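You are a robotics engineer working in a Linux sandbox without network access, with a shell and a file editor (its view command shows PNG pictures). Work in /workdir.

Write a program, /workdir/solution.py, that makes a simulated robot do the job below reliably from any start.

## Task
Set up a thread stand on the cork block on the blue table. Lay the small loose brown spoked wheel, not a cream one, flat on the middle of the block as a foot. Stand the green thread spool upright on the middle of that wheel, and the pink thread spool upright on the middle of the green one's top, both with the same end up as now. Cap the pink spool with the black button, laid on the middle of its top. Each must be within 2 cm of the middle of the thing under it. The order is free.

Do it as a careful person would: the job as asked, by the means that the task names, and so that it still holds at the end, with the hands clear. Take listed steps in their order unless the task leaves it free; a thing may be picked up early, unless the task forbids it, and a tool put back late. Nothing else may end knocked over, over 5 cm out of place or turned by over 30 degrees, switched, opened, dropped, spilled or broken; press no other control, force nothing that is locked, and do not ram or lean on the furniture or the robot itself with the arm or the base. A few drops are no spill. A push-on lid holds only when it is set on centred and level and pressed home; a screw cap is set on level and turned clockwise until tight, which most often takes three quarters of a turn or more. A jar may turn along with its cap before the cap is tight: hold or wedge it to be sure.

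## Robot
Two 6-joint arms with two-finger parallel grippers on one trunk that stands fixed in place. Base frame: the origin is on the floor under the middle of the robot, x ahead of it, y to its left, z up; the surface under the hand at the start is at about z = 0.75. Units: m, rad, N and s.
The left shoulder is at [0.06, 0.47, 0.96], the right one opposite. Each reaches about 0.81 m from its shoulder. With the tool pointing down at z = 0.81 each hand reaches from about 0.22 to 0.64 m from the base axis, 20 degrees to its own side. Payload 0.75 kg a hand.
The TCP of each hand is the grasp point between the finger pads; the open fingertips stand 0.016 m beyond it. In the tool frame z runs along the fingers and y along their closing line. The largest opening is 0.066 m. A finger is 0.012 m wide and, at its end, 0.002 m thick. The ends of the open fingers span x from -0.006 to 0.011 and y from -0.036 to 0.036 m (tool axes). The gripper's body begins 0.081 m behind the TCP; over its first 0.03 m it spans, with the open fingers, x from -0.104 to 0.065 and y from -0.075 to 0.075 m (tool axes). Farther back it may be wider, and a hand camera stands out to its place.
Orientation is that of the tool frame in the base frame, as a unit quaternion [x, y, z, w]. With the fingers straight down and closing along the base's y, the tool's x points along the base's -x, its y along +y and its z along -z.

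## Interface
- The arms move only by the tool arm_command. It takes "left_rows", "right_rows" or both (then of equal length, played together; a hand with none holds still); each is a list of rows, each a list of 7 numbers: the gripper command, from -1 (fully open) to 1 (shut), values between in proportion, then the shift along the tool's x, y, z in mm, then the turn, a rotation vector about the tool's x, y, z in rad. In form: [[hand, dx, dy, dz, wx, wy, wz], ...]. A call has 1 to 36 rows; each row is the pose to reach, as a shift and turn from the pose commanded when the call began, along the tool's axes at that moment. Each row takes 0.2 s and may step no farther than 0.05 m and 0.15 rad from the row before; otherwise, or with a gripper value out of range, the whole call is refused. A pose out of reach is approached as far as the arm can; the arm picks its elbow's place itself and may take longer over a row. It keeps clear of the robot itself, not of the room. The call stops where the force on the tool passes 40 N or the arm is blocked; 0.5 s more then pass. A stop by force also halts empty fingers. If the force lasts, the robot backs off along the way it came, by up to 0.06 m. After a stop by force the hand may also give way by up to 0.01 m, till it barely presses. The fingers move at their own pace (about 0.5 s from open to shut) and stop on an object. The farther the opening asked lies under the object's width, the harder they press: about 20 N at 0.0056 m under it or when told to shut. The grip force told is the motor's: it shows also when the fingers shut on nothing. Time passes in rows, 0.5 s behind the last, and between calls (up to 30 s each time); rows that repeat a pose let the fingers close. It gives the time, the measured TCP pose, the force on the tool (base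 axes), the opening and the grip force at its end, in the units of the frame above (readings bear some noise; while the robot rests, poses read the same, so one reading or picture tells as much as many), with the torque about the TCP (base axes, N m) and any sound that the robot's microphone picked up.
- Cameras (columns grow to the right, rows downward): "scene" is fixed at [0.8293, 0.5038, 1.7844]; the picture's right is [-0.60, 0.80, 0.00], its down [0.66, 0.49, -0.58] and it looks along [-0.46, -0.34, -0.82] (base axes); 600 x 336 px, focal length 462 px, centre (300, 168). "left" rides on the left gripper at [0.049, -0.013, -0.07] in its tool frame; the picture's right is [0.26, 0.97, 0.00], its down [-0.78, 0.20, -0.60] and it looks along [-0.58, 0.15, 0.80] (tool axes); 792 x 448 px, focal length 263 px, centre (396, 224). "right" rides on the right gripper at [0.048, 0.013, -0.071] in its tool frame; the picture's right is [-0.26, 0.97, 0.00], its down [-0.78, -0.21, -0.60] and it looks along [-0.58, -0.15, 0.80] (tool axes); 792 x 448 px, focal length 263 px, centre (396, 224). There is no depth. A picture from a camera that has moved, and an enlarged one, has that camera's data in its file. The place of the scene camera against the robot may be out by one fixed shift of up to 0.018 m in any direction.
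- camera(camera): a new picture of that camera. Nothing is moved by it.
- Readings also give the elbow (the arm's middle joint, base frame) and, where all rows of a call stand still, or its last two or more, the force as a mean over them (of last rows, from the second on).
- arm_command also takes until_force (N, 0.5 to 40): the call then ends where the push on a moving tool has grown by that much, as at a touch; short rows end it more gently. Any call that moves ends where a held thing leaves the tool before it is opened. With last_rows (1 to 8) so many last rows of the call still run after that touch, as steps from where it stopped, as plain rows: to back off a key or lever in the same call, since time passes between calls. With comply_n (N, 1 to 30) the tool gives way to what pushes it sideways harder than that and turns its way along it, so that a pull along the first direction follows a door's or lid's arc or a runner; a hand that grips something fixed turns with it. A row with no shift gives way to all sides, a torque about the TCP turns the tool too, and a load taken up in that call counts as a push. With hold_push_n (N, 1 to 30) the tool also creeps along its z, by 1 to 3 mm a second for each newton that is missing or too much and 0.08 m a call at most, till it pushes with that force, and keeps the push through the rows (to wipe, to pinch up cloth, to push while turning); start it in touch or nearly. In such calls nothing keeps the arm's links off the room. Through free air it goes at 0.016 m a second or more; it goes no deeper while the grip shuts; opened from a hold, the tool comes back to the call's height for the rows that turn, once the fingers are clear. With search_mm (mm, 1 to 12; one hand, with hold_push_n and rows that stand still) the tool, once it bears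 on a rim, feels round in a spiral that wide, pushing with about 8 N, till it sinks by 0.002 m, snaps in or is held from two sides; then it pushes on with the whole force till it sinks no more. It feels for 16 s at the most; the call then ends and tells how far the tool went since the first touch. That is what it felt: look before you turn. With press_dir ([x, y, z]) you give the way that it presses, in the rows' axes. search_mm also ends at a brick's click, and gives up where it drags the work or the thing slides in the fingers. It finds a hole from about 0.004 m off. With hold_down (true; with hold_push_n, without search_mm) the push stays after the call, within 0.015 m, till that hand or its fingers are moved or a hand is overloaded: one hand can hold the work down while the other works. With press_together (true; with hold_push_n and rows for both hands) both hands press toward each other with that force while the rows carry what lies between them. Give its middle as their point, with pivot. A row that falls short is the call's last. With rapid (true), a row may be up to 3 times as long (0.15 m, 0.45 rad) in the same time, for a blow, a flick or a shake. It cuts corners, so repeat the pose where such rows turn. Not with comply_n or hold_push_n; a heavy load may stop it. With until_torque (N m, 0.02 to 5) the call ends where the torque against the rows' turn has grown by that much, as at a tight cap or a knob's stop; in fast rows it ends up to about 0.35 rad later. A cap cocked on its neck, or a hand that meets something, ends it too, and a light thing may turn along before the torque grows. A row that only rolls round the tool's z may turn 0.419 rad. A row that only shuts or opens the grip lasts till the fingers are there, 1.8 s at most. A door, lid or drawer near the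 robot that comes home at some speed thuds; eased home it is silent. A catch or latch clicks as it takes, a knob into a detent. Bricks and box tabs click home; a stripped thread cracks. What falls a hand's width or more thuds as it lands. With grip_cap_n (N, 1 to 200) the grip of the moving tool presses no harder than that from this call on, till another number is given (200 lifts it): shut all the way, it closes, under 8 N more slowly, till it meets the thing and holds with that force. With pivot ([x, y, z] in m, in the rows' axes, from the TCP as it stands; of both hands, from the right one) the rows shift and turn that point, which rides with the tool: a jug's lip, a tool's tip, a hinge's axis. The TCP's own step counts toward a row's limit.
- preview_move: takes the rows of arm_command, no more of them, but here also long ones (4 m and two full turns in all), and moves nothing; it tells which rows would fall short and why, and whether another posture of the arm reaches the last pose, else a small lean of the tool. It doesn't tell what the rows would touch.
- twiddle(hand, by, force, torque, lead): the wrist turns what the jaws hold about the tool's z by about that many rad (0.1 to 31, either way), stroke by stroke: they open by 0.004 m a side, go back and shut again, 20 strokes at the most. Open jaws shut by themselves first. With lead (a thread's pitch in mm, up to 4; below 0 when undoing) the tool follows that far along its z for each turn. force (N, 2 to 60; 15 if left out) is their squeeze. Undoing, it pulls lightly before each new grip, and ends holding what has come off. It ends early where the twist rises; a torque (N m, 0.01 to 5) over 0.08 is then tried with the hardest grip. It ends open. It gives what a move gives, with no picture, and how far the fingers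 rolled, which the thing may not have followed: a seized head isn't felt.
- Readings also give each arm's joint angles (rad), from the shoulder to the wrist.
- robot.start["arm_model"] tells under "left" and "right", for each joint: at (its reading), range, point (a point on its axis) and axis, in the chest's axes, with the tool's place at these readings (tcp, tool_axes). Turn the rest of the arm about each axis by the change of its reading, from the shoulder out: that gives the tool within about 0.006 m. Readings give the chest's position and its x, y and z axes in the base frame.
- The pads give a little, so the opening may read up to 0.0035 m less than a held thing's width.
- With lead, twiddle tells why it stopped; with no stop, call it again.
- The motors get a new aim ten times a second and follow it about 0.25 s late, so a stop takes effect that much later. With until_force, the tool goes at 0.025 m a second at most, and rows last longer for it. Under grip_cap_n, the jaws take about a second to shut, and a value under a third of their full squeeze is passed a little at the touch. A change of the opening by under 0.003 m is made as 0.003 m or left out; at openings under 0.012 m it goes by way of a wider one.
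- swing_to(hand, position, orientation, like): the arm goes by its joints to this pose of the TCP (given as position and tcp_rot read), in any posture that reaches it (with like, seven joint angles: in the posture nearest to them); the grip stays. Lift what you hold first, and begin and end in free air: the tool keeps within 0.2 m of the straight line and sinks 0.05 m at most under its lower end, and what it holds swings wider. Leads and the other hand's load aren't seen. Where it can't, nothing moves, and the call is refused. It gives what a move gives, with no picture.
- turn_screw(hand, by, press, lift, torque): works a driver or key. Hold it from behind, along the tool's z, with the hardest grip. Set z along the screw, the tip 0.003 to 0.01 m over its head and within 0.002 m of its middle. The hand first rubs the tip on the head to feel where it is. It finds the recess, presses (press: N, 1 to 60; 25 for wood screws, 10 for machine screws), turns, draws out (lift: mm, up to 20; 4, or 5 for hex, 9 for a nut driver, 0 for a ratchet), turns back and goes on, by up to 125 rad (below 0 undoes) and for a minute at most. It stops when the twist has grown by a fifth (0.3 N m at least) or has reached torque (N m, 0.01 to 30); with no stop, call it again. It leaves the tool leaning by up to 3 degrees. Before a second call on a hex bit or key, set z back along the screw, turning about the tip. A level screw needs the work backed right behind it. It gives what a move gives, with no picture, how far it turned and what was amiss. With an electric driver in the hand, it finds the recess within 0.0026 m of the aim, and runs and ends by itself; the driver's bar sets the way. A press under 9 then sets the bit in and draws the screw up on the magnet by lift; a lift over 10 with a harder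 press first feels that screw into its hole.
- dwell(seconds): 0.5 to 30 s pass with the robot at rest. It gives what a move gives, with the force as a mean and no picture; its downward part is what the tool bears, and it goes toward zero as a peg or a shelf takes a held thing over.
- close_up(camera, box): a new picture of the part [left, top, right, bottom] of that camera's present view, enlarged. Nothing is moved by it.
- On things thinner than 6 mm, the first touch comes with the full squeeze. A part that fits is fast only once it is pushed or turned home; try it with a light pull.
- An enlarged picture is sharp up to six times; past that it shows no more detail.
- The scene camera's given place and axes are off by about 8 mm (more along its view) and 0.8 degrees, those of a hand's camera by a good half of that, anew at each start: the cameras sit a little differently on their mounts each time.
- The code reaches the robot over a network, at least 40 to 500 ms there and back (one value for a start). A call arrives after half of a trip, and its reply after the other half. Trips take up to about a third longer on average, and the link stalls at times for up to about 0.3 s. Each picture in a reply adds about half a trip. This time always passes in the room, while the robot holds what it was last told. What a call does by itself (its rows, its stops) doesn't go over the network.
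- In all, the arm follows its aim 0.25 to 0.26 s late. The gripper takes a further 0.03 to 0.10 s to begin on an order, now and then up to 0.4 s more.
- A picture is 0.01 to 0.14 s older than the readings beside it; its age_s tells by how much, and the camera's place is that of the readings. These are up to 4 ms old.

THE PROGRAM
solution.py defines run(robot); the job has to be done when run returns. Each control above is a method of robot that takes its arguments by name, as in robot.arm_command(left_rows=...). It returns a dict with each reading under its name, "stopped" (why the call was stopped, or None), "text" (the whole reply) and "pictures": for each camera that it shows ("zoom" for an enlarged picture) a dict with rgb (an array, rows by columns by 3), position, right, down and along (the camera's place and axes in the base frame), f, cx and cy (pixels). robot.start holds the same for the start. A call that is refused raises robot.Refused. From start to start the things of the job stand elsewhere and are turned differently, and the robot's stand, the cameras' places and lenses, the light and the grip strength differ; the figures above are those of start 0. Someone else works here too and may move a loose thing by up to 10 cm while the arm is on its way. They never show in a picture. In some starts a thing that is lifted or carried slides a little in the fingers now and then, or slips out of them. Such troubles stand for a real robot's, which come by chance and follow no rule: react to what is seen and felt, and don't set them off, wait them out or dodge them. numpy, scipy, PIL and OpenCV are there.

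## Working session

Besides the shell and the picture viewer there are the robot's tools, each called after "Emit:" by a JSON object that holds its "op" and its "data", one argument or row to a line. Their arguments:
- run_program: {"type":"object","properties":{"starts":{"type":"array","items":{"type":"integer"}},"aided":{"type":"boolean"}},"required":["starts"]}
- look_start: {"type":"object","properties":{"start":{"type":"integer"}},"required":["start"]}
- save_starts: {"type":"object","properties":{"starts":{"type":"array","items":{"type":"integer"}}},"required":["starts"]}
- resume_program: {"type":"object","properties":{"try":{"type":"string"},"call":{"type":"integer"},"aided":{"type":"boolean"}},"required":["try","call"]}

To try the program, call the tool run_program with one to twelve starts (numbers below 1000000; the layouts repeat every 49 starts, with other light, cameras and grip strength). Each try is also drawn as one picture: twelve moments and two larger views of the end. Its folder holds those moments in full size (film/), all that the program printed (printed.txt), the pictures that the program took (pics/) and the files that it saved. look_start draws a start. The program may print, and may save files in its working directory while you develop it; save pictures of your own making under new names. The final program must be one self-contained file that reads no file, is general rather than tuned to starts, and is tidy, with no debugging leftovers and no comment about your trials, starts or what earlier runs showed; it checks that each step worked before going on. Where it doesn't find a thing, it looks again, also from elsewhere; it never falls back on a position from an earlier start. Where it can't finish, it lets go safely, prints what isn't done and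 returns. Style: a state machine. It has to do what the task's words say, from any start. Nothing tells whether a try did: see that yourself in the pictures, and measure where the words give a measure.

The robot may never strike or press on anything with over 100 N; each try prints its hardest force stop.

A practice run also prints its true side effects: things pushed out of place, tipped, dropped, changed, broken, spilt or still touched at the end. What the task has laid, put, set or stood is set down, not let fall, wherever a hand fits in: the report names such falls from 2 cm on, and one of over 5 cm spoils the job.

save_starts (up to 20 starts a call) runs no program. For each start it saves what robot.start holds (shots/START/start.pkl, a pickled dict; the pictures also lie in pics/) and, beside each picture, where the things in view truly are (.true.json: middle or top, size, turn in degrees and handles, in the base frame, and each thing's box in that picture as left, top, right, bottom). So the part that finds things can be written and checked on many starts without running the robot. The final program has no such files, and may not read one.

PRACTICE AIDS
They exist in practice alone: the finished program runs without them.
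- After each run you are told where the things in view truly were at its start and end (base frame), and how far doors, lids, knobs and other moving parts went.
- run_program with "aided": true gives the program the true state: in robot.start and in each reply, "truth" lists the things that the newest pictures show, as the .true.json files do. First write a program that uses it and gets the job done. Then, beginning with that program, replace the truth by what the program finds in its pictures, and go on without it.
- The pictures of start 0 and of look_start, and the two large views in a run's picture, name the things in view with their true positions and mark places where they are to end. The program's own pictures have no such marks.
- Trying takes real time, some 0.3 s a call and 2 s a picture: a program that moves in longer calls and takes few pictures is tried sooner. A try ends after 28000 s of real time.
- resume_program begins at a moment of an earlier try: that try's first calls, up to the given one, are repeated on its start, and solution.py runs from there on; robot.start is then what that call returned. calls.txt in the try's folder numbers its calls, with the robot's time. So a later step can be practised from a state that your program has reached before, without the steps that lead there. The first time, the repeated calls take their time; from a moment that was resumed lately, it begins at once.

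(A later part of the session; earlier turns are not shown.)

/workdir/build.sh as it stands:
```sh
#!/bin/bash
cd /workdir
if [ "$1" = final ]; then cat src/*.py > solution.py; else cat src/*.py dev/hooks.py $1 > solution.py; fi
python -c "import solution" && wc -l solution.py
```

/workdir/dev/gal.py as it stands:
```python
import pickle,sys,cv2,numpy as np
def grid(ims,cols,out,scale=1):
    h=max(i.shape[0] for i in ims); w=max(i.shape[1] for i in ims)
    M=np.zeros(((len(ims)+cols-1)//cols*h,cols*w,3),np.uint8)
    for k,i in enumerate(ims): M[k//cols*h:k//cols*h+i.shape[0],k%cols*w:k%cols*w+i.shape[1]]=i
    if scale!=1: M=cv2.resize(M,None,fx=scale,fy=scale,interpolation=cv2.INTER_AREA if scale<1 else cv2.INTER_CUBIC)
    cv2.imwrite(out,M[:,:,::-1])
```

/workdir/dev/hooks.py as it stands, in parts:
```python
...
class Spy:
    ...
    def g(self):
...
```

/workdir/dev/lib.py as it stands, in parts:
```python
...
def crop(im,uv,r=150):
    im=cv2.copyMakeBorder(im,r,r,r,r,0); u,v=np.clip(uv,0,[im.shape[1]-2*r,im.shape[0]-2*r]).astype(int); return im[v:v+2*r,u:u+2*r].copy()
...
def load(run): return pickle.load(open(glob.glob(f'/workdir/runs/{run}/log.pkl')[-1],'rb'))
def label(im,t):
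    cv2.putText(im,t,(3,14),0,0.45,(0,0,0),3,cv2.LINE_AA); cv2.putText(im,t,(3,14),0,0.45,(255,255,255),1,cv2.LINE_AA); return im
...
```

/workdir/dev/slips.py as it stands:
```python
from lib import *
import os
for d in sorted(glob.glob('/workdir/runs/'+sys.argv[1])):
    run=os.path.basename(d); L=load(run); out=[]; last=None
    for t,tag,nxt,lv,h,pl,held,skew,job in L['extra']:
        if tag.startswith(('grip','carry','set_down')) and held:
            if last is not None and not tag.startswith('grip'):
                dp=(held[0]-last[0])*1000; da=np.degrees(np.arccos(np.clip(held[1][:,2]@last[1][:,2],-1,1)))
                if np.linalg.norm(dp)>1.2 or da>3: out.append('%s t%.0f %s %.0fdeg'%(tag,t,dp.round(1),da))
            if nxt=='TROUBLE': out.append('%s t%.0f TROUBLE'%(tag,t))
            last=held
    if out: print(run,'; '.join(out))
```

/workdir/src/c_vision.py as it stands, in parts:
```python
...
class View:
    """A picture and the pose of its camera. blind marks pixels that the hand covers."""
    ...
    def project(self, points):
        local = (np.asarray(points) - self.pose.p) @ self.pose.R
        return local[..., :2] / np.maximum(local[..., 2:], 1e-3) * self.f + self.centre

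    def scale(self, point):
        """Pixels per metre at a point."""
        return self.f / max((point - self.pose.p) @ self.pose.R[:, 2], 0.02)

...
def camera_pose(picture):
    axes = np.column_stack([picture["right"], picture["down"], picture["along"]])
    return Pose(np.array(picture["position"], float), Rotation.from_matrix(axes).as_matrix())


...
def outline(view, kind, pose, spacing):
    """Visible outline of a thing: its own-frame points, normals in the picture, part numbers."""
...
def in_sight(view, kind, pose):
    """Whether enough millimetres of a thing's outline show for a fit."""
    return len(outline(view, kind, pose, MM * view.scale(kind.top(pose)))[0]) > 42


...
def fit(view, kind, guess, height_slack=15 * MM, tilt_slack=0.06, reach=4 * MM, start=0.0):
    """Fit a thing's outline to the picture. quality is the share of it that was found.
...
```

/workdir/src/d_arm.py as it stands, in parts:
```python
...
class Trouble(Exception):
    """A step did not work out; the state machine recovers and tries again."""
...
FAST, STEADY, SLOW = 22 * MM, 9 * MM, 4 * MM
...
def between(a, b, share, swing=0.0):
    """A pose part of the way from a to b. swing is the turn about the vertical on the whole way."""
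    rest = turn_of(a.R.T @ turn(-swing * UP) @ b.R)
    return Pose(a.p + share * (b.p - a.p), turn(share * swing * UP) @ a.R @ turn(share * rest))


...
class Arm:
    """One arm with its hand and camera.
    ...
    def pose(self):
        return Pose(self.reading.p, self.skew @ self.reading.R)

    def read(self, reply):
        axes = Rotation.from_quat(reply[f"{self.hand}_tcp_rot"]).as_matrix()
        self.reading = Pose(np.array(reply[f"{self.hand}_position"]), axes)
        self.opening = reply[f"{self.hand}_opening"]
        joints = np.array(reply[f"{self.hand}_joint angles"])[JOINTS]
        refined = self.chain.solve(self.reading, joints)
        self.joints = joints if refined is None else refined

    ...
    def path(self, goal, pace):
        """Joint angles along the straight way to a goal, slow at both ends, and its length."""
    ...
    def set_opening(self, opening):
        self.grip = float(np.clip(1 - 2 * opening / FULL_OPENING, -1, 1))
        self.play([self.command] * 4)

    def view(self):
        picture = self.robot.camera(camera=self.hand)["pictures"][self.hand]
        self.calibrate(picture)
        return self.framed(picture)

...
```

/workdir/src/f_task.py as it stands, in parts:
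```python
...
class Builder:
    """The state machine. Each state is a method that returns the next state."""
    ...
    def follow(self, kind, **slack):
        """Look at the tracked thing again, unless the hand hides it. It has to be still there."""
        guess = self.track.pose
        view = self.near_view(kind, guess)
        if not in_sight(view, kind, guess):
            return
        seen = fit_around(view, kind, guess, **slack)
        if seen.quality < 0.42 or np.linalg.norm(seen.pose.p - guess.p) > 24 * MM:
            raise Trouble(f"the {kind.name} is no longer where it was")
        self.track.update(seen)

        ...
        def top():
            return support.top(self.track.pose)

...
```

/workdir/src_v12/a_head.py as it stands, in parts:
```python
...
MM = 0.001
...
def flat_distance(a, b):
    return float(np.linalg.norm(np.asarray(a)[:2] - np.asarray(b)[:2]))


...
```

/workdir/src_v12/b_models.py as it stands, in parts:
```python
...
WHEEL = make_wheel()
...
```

```bash
cd /workdir && python - <<'EOF'
def sub(s,a,b):
    assert s.count(a)==1,(a,s.count(a)); return s.replace(a,b)
p='src/c_vision.py'; s=open(p).read()
s=sub(s,'''    """Whether enough millimetres of a thing's outline show for a fit."""
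    return len(outline(view, kind, pose, MM * view.scale(kind.top(pose)))[0]) > 42
''','''    """Whether enough of a thing's outline shows for a fit."""
    shown = MM * len(outline(view, kind, pose, MM * view.scale(kind.top(pose)))[0])
    return shown > min(4 * kind.size, 55 * MM)
''')
open(p,'w').write(s)
p='src/f_task.py'; s=open(p).read()
s=sub(s,'''        if seen.quality < 0.42 or np.linalg.norm(seen.pose.p - guess.p) > 24 * MM:
''','''        shift = np.linalg.norm(seen.pose.p - guess.p)
        if shift > 24 * MM or seen.quality < np.interp(shift, [5 * MM, 10 * MM], [0.45, 0.65]):
''')
open(p,'w').write(s)
EOF
./build.sh; cd dev; python calls.py 013_start34 66 82 | cut -c1-150;  python calls.py 013_start34 130 143 | cut -c1-150; python slips.py '01[1-3]_*' | tail -40 | cut -c1-170
```

```text
1734 solution.py
27 66.7 enclose brown r 8 g-0.36 p [ 229.4 -273.   768. ] open 45.2 ff 0.5 F [-5.7, -5.5, 9.0]  
29 69.5 grip brown r 4 g1.00 p [ 229.8 -272.9  768. ] open 29.6 ff 33.0 F [0.2, -1.8, 10.0]  
31 73.0 grip brown r 9 g1.00 p [ 231.  -272.8  787.3] open 29.6 ff 32.8 F [8.6, 7.6, -3.1]  
33 76.5 carry brown r 8 g1.00 p [ 228.8 -273.3  826.5] open 29.6 ff 33.7 F [-5.0, -3.2, -2.6]  
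34 80.1 carry brown r 35 g1.00 p [ 263.5 -254.5  826.8] open 0.0 ff 24.2 F [-2.2, -3.4, -1.0] stopped in row 10 (right hand): the held thing left the 
53 131.0 enclose brown r 8 g-0.36 p [ 251.6 -257.5  767.2] open 44.9 ff 0.0 F [-4.6, -4.1, 11.6]  
55 133.8 grip brown r 4 g1.00 p [ 252.6 -257.4  767.3] open 29.3 ff 33.1 F [-2.4, -3.6, 8.1]  
57 137.3 grip brown r 9 g1.00 p [ 252.2 -257.4  785.2] open 29.3 ff 32.7 F [3.6, 4.2, -3.8]  
59 140.7 carry brown r 8 g1.00 p [ 251.5 -258.6  829.6] open 0.0 ff 23.2 F [3.5, 2.2, 0.9] stopped in row 6 (right hand): the held thing left the tool
60 142.6 recover brown r 4 g-0.36 p [ 251.3 -258.5  829.5] open 44.9 ff 0.1 F [1.1, 1.3, 0.8]  
011_start1 set_down pink t227 TROUBLE
011_start11 set_down green t144 [ 1.4 -0.4 -4. ] 1deg
011_start16 carry black t251 [-0.4 -0.1  1.5] 1deg
011_start17 carry brown t76 TROUBLE
011_start5 carry brown t71 TROUBLE; set_down black t360 [-0.9 -0.2  3.1] 1deg
011_start7 set_down green t152 TROUBLE
012_start29 carry brown t61 TROUBLE
012_start32 carry green t118 [ 0.2  1.3 -1.8] 2deg
013_start34 carry brown t80 TROUBLE; carry brown t141 TROUBLE; set_down green t285 TROUBLE
013_start36 set_down green t141 TROUBLE
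013_start8 carry pink t192 [-1.3 -0.   1.2] 3deg
```

```bash
cd /workdir && cat > dev/drop.py <<'EOF'


# ---- development only: let each of the later things fall once in mid-carry
DROPPED = set()
_carry = Builder.carry
def _dropping_carry(self):
    kind = self.thing.kind
    if kind is WHEEL or kind in DROPPED:
        return _carry(self)
    DROPPED.add(kind)
    arm, move, count = self.arm, Arm.move, [0]
    def half(me, goal, pace=FAST, touch=False):
        if flat_distance(goal.p, me.pose.p) > 0.05:
            move(me, between(me.pose, goal, 0.3), pace)
            print('DEV: dropping', kind.name, 'from', np.round((me.pose @ self.held).p, 3))
            me.set_opening(0.05)
            me.set_opening(0.0)
            raise Trouble('dropped on purpose')
        move(me, goal, pace, touch)
    Arm.move = half
    try:
        return _carry(self)
    finally:
        Arm.move = move
Builder.carry = _dropping_carry
EOF
./build.sh dev/drop.py
```

```text
1759 solution.py
```

Emit:
{"op": "run_program", "data": {
  "starts": [57,68,83]
}}

```text
start 57: the program ran to its end; ended at 387 s after 179 calls; force stops 0; side effects: thread spool tipped; thread spool was dropped, not set down; picture: runs/014_start57/film.png
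truly, at the start (base frame, m): spare wheel middle [0.34, -0.079, 0.751], turned 8.0 degrees; sanding block middle [0.526, 0.02, 0.765], turned -1.0 degrees; thread spool middle [0.358, 0.176, 0.771], turned -14.0 degrees; thread spool middle [0.389, -0.075, 0.771], turned 76.0 degrees; button middle [0.535, -0.091, 0.752], turned 71.0 degrees; button middle [0.5, -0.209, 0.752], turned -90.0 degrees; display base middle [0.655, -0.155, 0.756], turned -90.0 degrees
truly, at the end (base frame, m): spare wheel middle [0.526, 0.02, 0.781], turned -3.0 degrees; sanding block middle [0.526, 0.02, 0.765], turned -1.0 degrees; thread spool middle [0.376, 0.123, 0.764], turned -85.0 degrees; thread spool middle [0.389, -0.075, 0.771], turned 76.0 degrees; button middle [0.535, -0.091, 0.752], turned 71.0 degrees; kitchen scale tare button middle [0.634, -0.585, 0.909], slid to -0.0 (shut 0.0, open 0.002)
truly, parts that move: kitchen scale tare button slides from 0 (shut) to 2 (open) mm: -0 at the start, -0 to -0 on the way, -0 at the end
Off the middle: brown wheel 0.4 mm
DEV: dropping green spool from [0.4 0.1 0.8]
CARRY: dropped on purpose
Off the middle: brown wheel 0.4 mm
FIND: the green spool is nowhere to be seen
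Off the middle: brown wheel 0.4 mm
FIND: the green spool is nowhere to be seen
Off the middle: brown wheel 1.5 mm
FIND: the green spool is nowhere to be seen
Off the middle: brown wheel 1.1 mm
Not done. Not in place: green spool, pink spool, black button

start 68: the program ran to its end; ended at 446 s after 200 calls; force stops 0; side effects: thread spool tipped; thread spool was dropped, not set down; picture: runs/014_start68/film.png
truly, at the start (base frame, m): spare wheel middle [0.289, 0.024, 0.751], turned -104.0 degrees; sanding block middle [0.516, 0.0, 0.765], turned -61.0 degrees; thread spool middle [0.44, 0.214, 0.771], turned -8.0 degrees; thread spool middle [0.51, -0.185, 0.771], turned -15.0 degrees; button middle [0.47, -0.24, 0.752], turned 150.0 degrees; button middle [0.45, -0.285, 0.752], turned -90.0 degrees; display base middle [0.605, -0.205, 0.756], turned -90.0 degrees; spoked wheel middle [0.654, 0.268, 0.751], turned 6.0 degrees
truly, at the end (base frame, m): spare wheel middle [0.514, 0.001, 0.781], turned -139.0 degrees; sanding block middle [0.516, 0.0, 0.765], turned -61.0 degrees; thread spool middle [0.421, 0.14, 0.771], turned -140.0 degrees; thread spool middle [0.51, -0.185, 0.771], turned -15.0 degrees; button middle [0.47, -0.24, 0.752], turned 150.0 degrees; kitchen scale tare button middle [0.584, -0.635, 0.909], slid to -0.0 (shut 0.0, open 0.002); button middle [0.45, -0.285, 0.752], turned -90.0 degrees; kitchen scale middle [0.67, -0.58, 0.899], turned -90.0 degrees; front bumper middle [0.593, 0.377, 0.751], turned -12.0 degrees
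truly, parts that move: kitchen scale tare button slides from 0 (shut) to 2 (open) mm: -0 at the start, -0 to -0 on the way, -0 at the end
Off the middle: brown wheel 1.6 mm
DEV: dropping green spool from [0.5 0.1 0.8]
CARRY: dropped on purpose
Off the middle: brown wheel 3.1 mm
FIND: the green spool is nowhere to be seen
Off the middle: brown wheel 1.7 mm
FIND: the green spool is nowhere to be seen
Off the middle: brown wheel 1.5 mm
FIND: the green spool is nowhere to be seen
Off the middle: brown wheel 1.6 mm
Not done. Not in place: green spool, pink spool, black button

start 83: the program ran to its end; ended at 518 s after 235 calls; force stops 0; side effects: thread spool tipped; thread spool was dropped, not set down; picture: runs/014_start83/film.png
truly, at the start (base frame, m): spare wheel middle [0.231, -0.269, 0.751], turned -152.0 degrees; sanding block middle [0.411, -0.188, 0.765], turned 62.0 degrees; thread spool middle [0.438, -0.029, 0.771], turned -138.0 degrees; thread spool middle [0.287, -0.209, 0.771], turned -102.0 degrees; button middle [0.429, -0.301, 0.752], turned -76.0 degrees; button middle [0.4, -0.378, 0.752], turned -90.0 degrees; kitchen scale middle [0.62, -0.63, 0.899], turned -90.0 degrees; plywood sheet middle [0.625, -0.035, 0.751], turned -8.0 degrees; display base middle [0.555, -0.255, 0.756], turned -90.0 degrees; hub disc middle [0.666, -0.004, 0.751], turned -8.0 degrees; spoked wheel middle [0.604, 0.218, 0.751], turned 6.0 degrees
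truly, at the end (base frame, m): spare wheel middle [0.41, -0.186, 0.781], turned 77.0 degrees; sanding block middle [0.409, -0.185, 0.765], turned 62.0 degrees; thread spool middle [0.41, -0.185, 0.804], turned -149.0 degrees; thread spool middle [0.306, -0.182, 0.764], turned -108.0 degrees; button middle [0.429, -0.301, 0.752], turned -76.0 degrees; button middle [0.4, -0.378, 0.752], turned -90.0 degrees; kitchen scale tare button middle [0.534, -0.685, 0.909], slid to -0.0 (shut 0.0, open 0.002); kitchen scale middle [0.62, -0.63, 0.899], turned -90.0 degrees; front bumper middle [0.543, 0.327, 0.751], turned -12.0 degrees; rear bumper middle [0.567, 0.36, 0.751], turned -49.0 degrees; side panel middle [0.635, 0.44, 0.807], turned 18.0 degrees; hub disc middle [0.586, 0.383, 0.751], turned -25.0 degrees
truly, parts that move: kitchen scale tare button slides from 0 (shut) to 2 (open) mm: -0 at the start, -0 to -0 on the way, -0 at the end
Off the middle: brown wheel 1.9 mm
DEV: dropping green spool from [ 0.4 -0.1  0.8]
CARRY: dropped on purpose
Off the middle: brown wheel 1.7 mm
Off the middle: brown wheel 1.7 mm, green spool 0.4 mm
DEV: dropping pink spool from [ 0.3 -0.2  0.8]
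CARRY: dropped on purpose
Off the middle: brown wheel 1.7 mm, green spool 0.3 mm
FIND: the pink spool is nowhere to be seen
Off the middle: brown wheel 1.7 mm, green spool 1.6 mm
FIND: the pink spool is nowhere to be seen
Off the middle: brown wheel 1.7 mm, green spool 1.8 mm
FIND: the pink spool is nowhere to be seen
Off the middle: brown wheel 1.7 mm, green spool 2.2 mm
Not done. Not in place: pink spool, black button
```

```bash
cd /workdir/dev && cat > /tmp/v.py <<'EOF'
from lib import *
import os
ims=[]
for run,P in (('014_start68',[0.421,0.14,0.771]),('014_start57',[0.376,0.123,0.764]),('014_start83',[0.306,-0.182,0.764])):
    fs=sorted(glob.glob(f'/workdir/runs/{run}/pics/*.png'))
    print(run,len(fs),[os.path.basename(f) for f in fs[-4:]])
    got=[]
    for f in fs[len(fs)//2:]:
        j=f[:-4]+'.json'
        if not os.path.exists(j): continue
        J=json.load(open(j))
        if not got and not ims: print(J.keys())
        try:
            pic=dict(J,rgb=cv2.imread(f)[...,::-1]); v=View(pic,camera_pose(pic))
        except Exception as e: print(e); break
        uv=v.project(np.array(P)); s=v.scale(np.array(P))
        if np.all(uv>40) and np.all(uv<v.size-40) and s>1000: got.append((s,f,uv,v))
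    got.sort(key=lambda g:-g[0]); seen=[]
    for s,f,uv,v in got:
        if any(np.linalg.norm(v.pose.p-p)<0.03 for p in seen): continue
        seen.append(v.pose.p)
        ims.append(label(cv2.resize(crop(np.ascontiguousarray(v.rgb),uv,int(s*0.045)),(300,300),interpolation=cv2.INTER_CUBIC),run[4:]+' '+os.path.basename(f)))
        if len(seen)==5: break
grid(ims,5,'/workdir/view/m0.png')
EOF
cp /tmp/v.py ly.py; python ly.py
```

```text
014_start68 112 ['228_right.png', '230_right.png', '233_right.png', '234_zoom.png']
dict_keys(['position', 'right', 'down', 'along', 'f', 'cx', 'cy', 'age_s'])
014_start57 98 ['204_right.png', '206_right.png', '209_right.png', '210_zoom.png']
014_start83 124 ['269_right.png', '271_right.png', '274_right.png', '275_zoom.png']
```

View /workdir/view/m0.png

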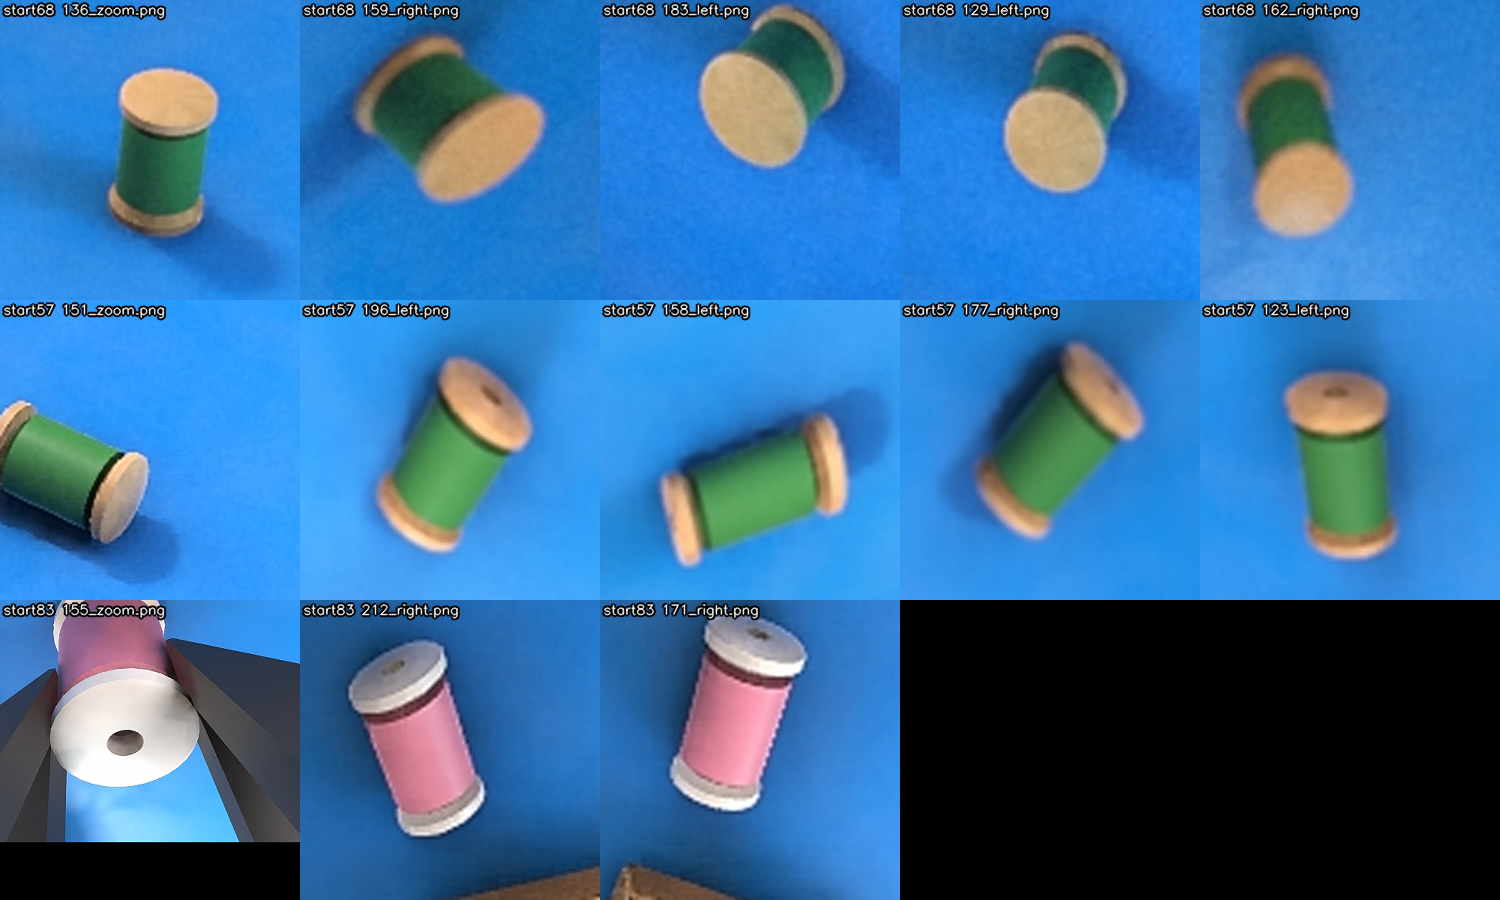

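```bash
cd /workdir && sed 's/kind is WHEEL or/kind is not BUTTON or/' dev/drop.py > dev/dropb.py && ./build.sh dev/dropb.py
```

```text
1759 solution.py
```

Emit:
{"op": "run_program", "data": {
  "starts": [49,62,85,87]
}}

```text
start 49: the program ran to its end; ended at 322 s after 205 calls; force stops 0; side effects: none; picture: runs/015_start49/film.png
truly, at the start (base frame, m): spare wheel middle [0.261, 0.147, 0.751], turned -171.0 degrees; sanding block middle [0.471, 0.17, 0.765], turned -50.0 degrees; thread spool middle [0.461, 0.349, 0.771], turned -74.0 degrees; thread spool middle [0.418, 0.07, 0.771], turned 6.0 degrees; button middle [0.417, -0.029, 0.752], turned -81.0 degrees; front bumper middle [0.543, 0.327, 0.751], turned -12.0 degrees; button middle [0.4, -0.096, 0.752], turned -90.0 degrees; rear bumper middle [0.567, 0.36, 0.751], turned -49.0 degrees; hub disc middle [0.586, 0.383, 0.751], turned -25.0 degrees; axle bar middle [0.583, 0.28, 0.751], turned -80.0 degrees; side panel middle [0.635, 0.44, 0.807], turned 18.0 degrees; hub disc middle [0.594, 0.322, 0.751], turned -132.0 degrees; nose panel middle [0.612, 0.29, 0.751], turned -101.0 degrees; dashboard middle [0.616, 0.391, 0.751], turned -109.0 degrees; windscreen frame middle [0.635, 0.468, 0.789], turned 108.0 degrees; spoked wheel middle [0.604, 0.218, 0.751], turned 6.0 degrees
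truly, at the end (base frame, m): spare wheel middle [0.47, 0.17, 0.781], turned -114.0 degrees; sanding block middle [0.471, 0.17, 0.765], turned -50.0 degrees; thread spool middle [0.47, 0.169, 0.804], turned -101.0 degrees; thread spool middle [0.469, 0.169, 0.847], turned 20.0 degrees; button middle [0.469, 0.168, 0.87], turned -60.0 degrees; kitchen scale middle [0.62, -0.63, 0.899], turned -90.0 degrees; front bumper middle [0.543, 0.327, 0.751], turned -12.0 degrees; rear bumper middle [0.567, 0.36, 0.751], turned -49.0 degrees; side panel middle [0.635, 0.44, 0.807], turned 18.0 degrees; hub disc middle [0.586, 0.383, 0.751], turned -25.0 degrees
truly, parts that move: kitchen scale tare button slides from 0 (shut) to 2 (open) mm: -0 at the start, -0 to -0 on the way, -0 at the end
Off the middle: brown wheel 0.7 mm
APPROACH: the green spool is no longer where it was
Off the middle: brown wheel 0.5 mm
Off the middle: brown wheel 0.5 mm, green spool 0.1 mm
Off the middle: brown wheel 0.5 mm, green spool 1.0 mm, pink spool 1.8 mm
DEV: dropping black button from [0.4 0.  0.9]
CARRY: dropped on purpose
Off the middle: brown wheel 0.5 mm, green spool 1.4 mm, pink spool 2.0 mm
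Off the middle: brown wheel 0.5 mm, green spool 1.1 mm, pink spool 1.4 mm, black button 0.3 mm
The thread stand is built.

start 62: the program ran to its end; ended at 473 s after 277 calls; force stops 0; side effects: none; picture: runs/015_start62/film.png
truly, at the start (base frame, m): spare wheel middle [0.249, -0.062, 0.751], turned 12.0 degrees; sanding block middle [0.516, 0.054, 0.765], turned 173.0 degrees; thread spool middle [0.422, 0.177, 0.771], turned -100.0 degrees; thread spool middle [0.342, -0.003, 0.771], turned -68.0 degrees; button middle [0.487, -0.018, 0.752], turned -17.0 degrees; button middle [0.4, -0.194, 0.752], turned -90.0 degrees; front bumper middle [0.543, 0.227, 0.751], turned -12.0 degrees; rear bumper middle [0.567, 0.26, 0.751], turned -49.0 degrees; axle bar middle [0.583, 0.18, 0.751], turned -80.0 degrees; hub disc middle [0.594, 0.222, 0.751], turned -132.0 degrees; hub disc middle [0.586, 0.283, 0.751], turned -25.0 degrees; side panel middle [0.635, 0.34, 0.807], turned 18.0 degrees; nose panel middle [0.612, 0.19, 0.751], turned -101.0 degrees; dashboard middle [0.616, 0.291, 0.751], turned -109.0 degrees; spoked wheel middle [0.604, 0.118, 0.751], turned 6.0 degrees; seat side middle [0.642, 0.174, 0.751], turned -68.0 degrees
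truly, at the end (base frame, m): spare wheel middle [0.514, 0.055, 0.781], turned 165.0 degrees; sanding block middle [0.514, 0.053, 0.765], turned 173.0 degrees; thread spool middle [0.515, 0.053, 0.804], turned -117.0 degrees; thread spool middle [0.514, 0.052, 0.847], turned -51.0 degrees; button middle [0.516, 0.054, 0.87], turned -49.0 degrees; button middle [0.4, -0.194, 0.752], turned -90.0 degrees; display base middle [0.555, -0.355, 0.756], turned -90.0 degrees
CARRY: the left arm was stopped: stopped in row 14 (left hand): the held thing left the tool; the commanded pose is now the measured one
CARRY: the left arm was stopped: stopped in row 24 (left hand): the held thing left the tool; the commanded pose is now the measured one
Off the middle: brown wheel 15.9 mm
Off the middle: brown wheel 1.1 mm
Off the middle: brown wheel 1.1 mm, green spool 1.6 mm
Off the middle: brown wheel 1.1 mm, green spool 1.5 mm, pink spool 1.0 mm
DEV: dropping black button from [0.5 0.  0.9]
CARRY: dropped on purpose
Off the middle: brown wheel 1.1 mm, green spool 1.1 mm, pink spool 1.9 mm
Off the middle: brown wheel 1.1 mm, green spool 1.2 mm, pink spool 1.7 mm, black button 2.2 mm
The thread stand is built.

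start 85: the program ran to its end; ended at 403 s after 232 calls; force stops 0; side effects: none; picture: runs/015_start85/film.png
truly, at the start (base frame, m): spare wheel middle [0.262, 0.196, 0.751], turned 28.0 degrees; sanding block middle [0.428, 0.208, 0.765], turned -125.0 degrees; thread spool middle [0.353, 0.062, 0.771], turned -160.0 degrees; thread spool middle [0.25, 0.013, 0.771], turned 140.0 degrees; button middle [0.416, -0.076, 0.752], turned 170.0 degrees; button middle [0.4, -0.168, 0.752], turned -90.0 degrees; front bumper middle [0.543, 0.327, 0.751], turned -12.0 degrees; axle bar middle [0.583, 0.28, 0.751], turned -80.0 degrees; spoked wheel middle [0.604, 0.218, 0.751], turned 6.0 degrees
truly, at the end (base frame, m): spare wheel middle [0.428, 0.209, 0.781], turned 44.0 degrees; sanding block middle [0.429, 0.208, 0.765], turned -125.0 degrees; thread spool middle [0.428, 0.207, 0.804], turned -142.0 degrees; thread spool middle [0.429, 0.207, 0.847], turned 163.0 degrees; button middle [0.429, 0.206, 0.87], turned -165.0 degrees; kitchen scale middle [0.62, -0.63, 0.899], turned -90.0 degrees; front bumper middle [0.543, 0.327, 0.751], turned -12.0 degrees; rear bumper middle [0.567, 0.36, 0.751], turned -49.0 degrees; side panel middle [0.635, 0.44, 0.807], turned 18.0 degrees; button middle [0.4, -0.168, 0.752], turned -90.0 degrees; hub disc middle [0.586, 0.383, 0.751], turned -25.0 degrees
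SET_DOWN: the left arm was stopped: stopped in row 5 (left hand): the held thing left the tool; the commanded pose is now the measured one
Off the middle: brown wheel 25.8 mm
Off the middle: brown wheel 0.4 mm
Off the middle: brown wheel 0.4 mm, green spool 1.8 mm
APPROACH: the pink spool is no longer where it was
Off the middle: brown wheel 0.4 mm, green spool 1.7 mm
Off the middle: brown wheel 0.4 mm, green spool 1.4 mm, pink spool 0.9 mm
DEV: dropping black button from [0.4 0.  0.9]
CARRY: dropped on purpose
Off the middle: brown wheel 0.4 mm, green spool 1.4 mm, pink spool 1.3 mm
Off the middle: brown wheel 0.4 mm, green spool 1.2 mm, pink spool 1.0 mm, black button 0.5 mm
The thread stand is built.

start 87: the program ran to its end; ended at 351 s after 196 calls; force stops 0; side effects: none; picture: runs/015_start87/film.png
truly, at the start (base frame, m): spare wheel middle [0.244, 0.036, 0.751], turned -150.0 degrees; sanding block middle [0.451, 0.044, 0.765], turned -8.0 degrees; thread spool middle [0.327, 0.131, 0.771], turned 100.0 degrees; thread spool middle [0.316, -0.128, 0.771], turned -49.0 degrees; button middle [0.421, -0.248, 0.752], turned 138.0 degrees; button middle [0.4, -0.316, 0.752], turned -90.0 degrees; display base middle [0.555, -0.255, 0.756], turned -90.0 degrees; spoked wheel middle [0.604, 0.218, 0.751], turned 6.0 degrees; plywood sheet middle [0.625, -0.035, 0.751], turned -8.0 degrees; axle bar middle [0.583, 0.28, 0.751], turned -80.0 degrees; front bumper middle [0.543, 0.327, 0.751], turned -12.0 degrees; hub disc middle [0.666, -0.004, 0.751], turned -8.0 degrees; spoked wheel middle [0.653, 0.218, 0.751], turned 10.0 degrees; nose panel middle [0.612, 0.29, 0.751], turned -101.0 degrees
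truly, at the end (base frame, m): spare wheel middle [0.451, 0.045, 0.781], turned -54.0 degrees; sanding block middle [0.451, 0.044, 0.765], turned -8.0 degrees; thread spool middle [0.452, 0.045, 0.804], turned 103.0 degrees; thread spool middle [0.451, 0.045, 0.847], turned -30.0 degrees; button middle [0.452, 0.045, 0.87], turned 117.0 degrees; button middle [0.4, -0.316, 0.752], turned -90.0 degrees; kitchen scale middle [0.62, -0.63, 0.899], turned -90.0 degrees; front bumper middle [0.543, 0.327, 0.751], turned -12.0 degrees; rear bumper middle [0.567, 0.36, 0.751], turned -49.0 degrees; side panel middle [0.635, 0.44, 0.807], turned 18.0 degrees; wood chip middle [0.528, 0.274, 0.751], turned -102.0 degrees; hub disc middle [0.586, 0.383, 0.751], turned -25.0 degrees
Off the middle: brown wheel 1.8 mm
Off the middle: brown wheel 1.8 mm, green spool 1.6 mm
Off the middle: brown wheel 1.8 mm, green spool 1.5 mm, pink spool 1.6 mm
DEV: dropping black button from [ 0.4 -0.2  0.9]
CARRY: dropped on purpose
Off the middle: brown wheel 1.8 mm, green spool 0.7 mm, pink spool 4.5 mm
Off the middle: brown wheel 1.8 mm, green spool 1.9 mm, pink spool 1.9 mm, black button 1.4 mm
The thread stand is built.
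```

```bash
cd /workdir && ./build.sh
```

```text
1734 solution.py
```

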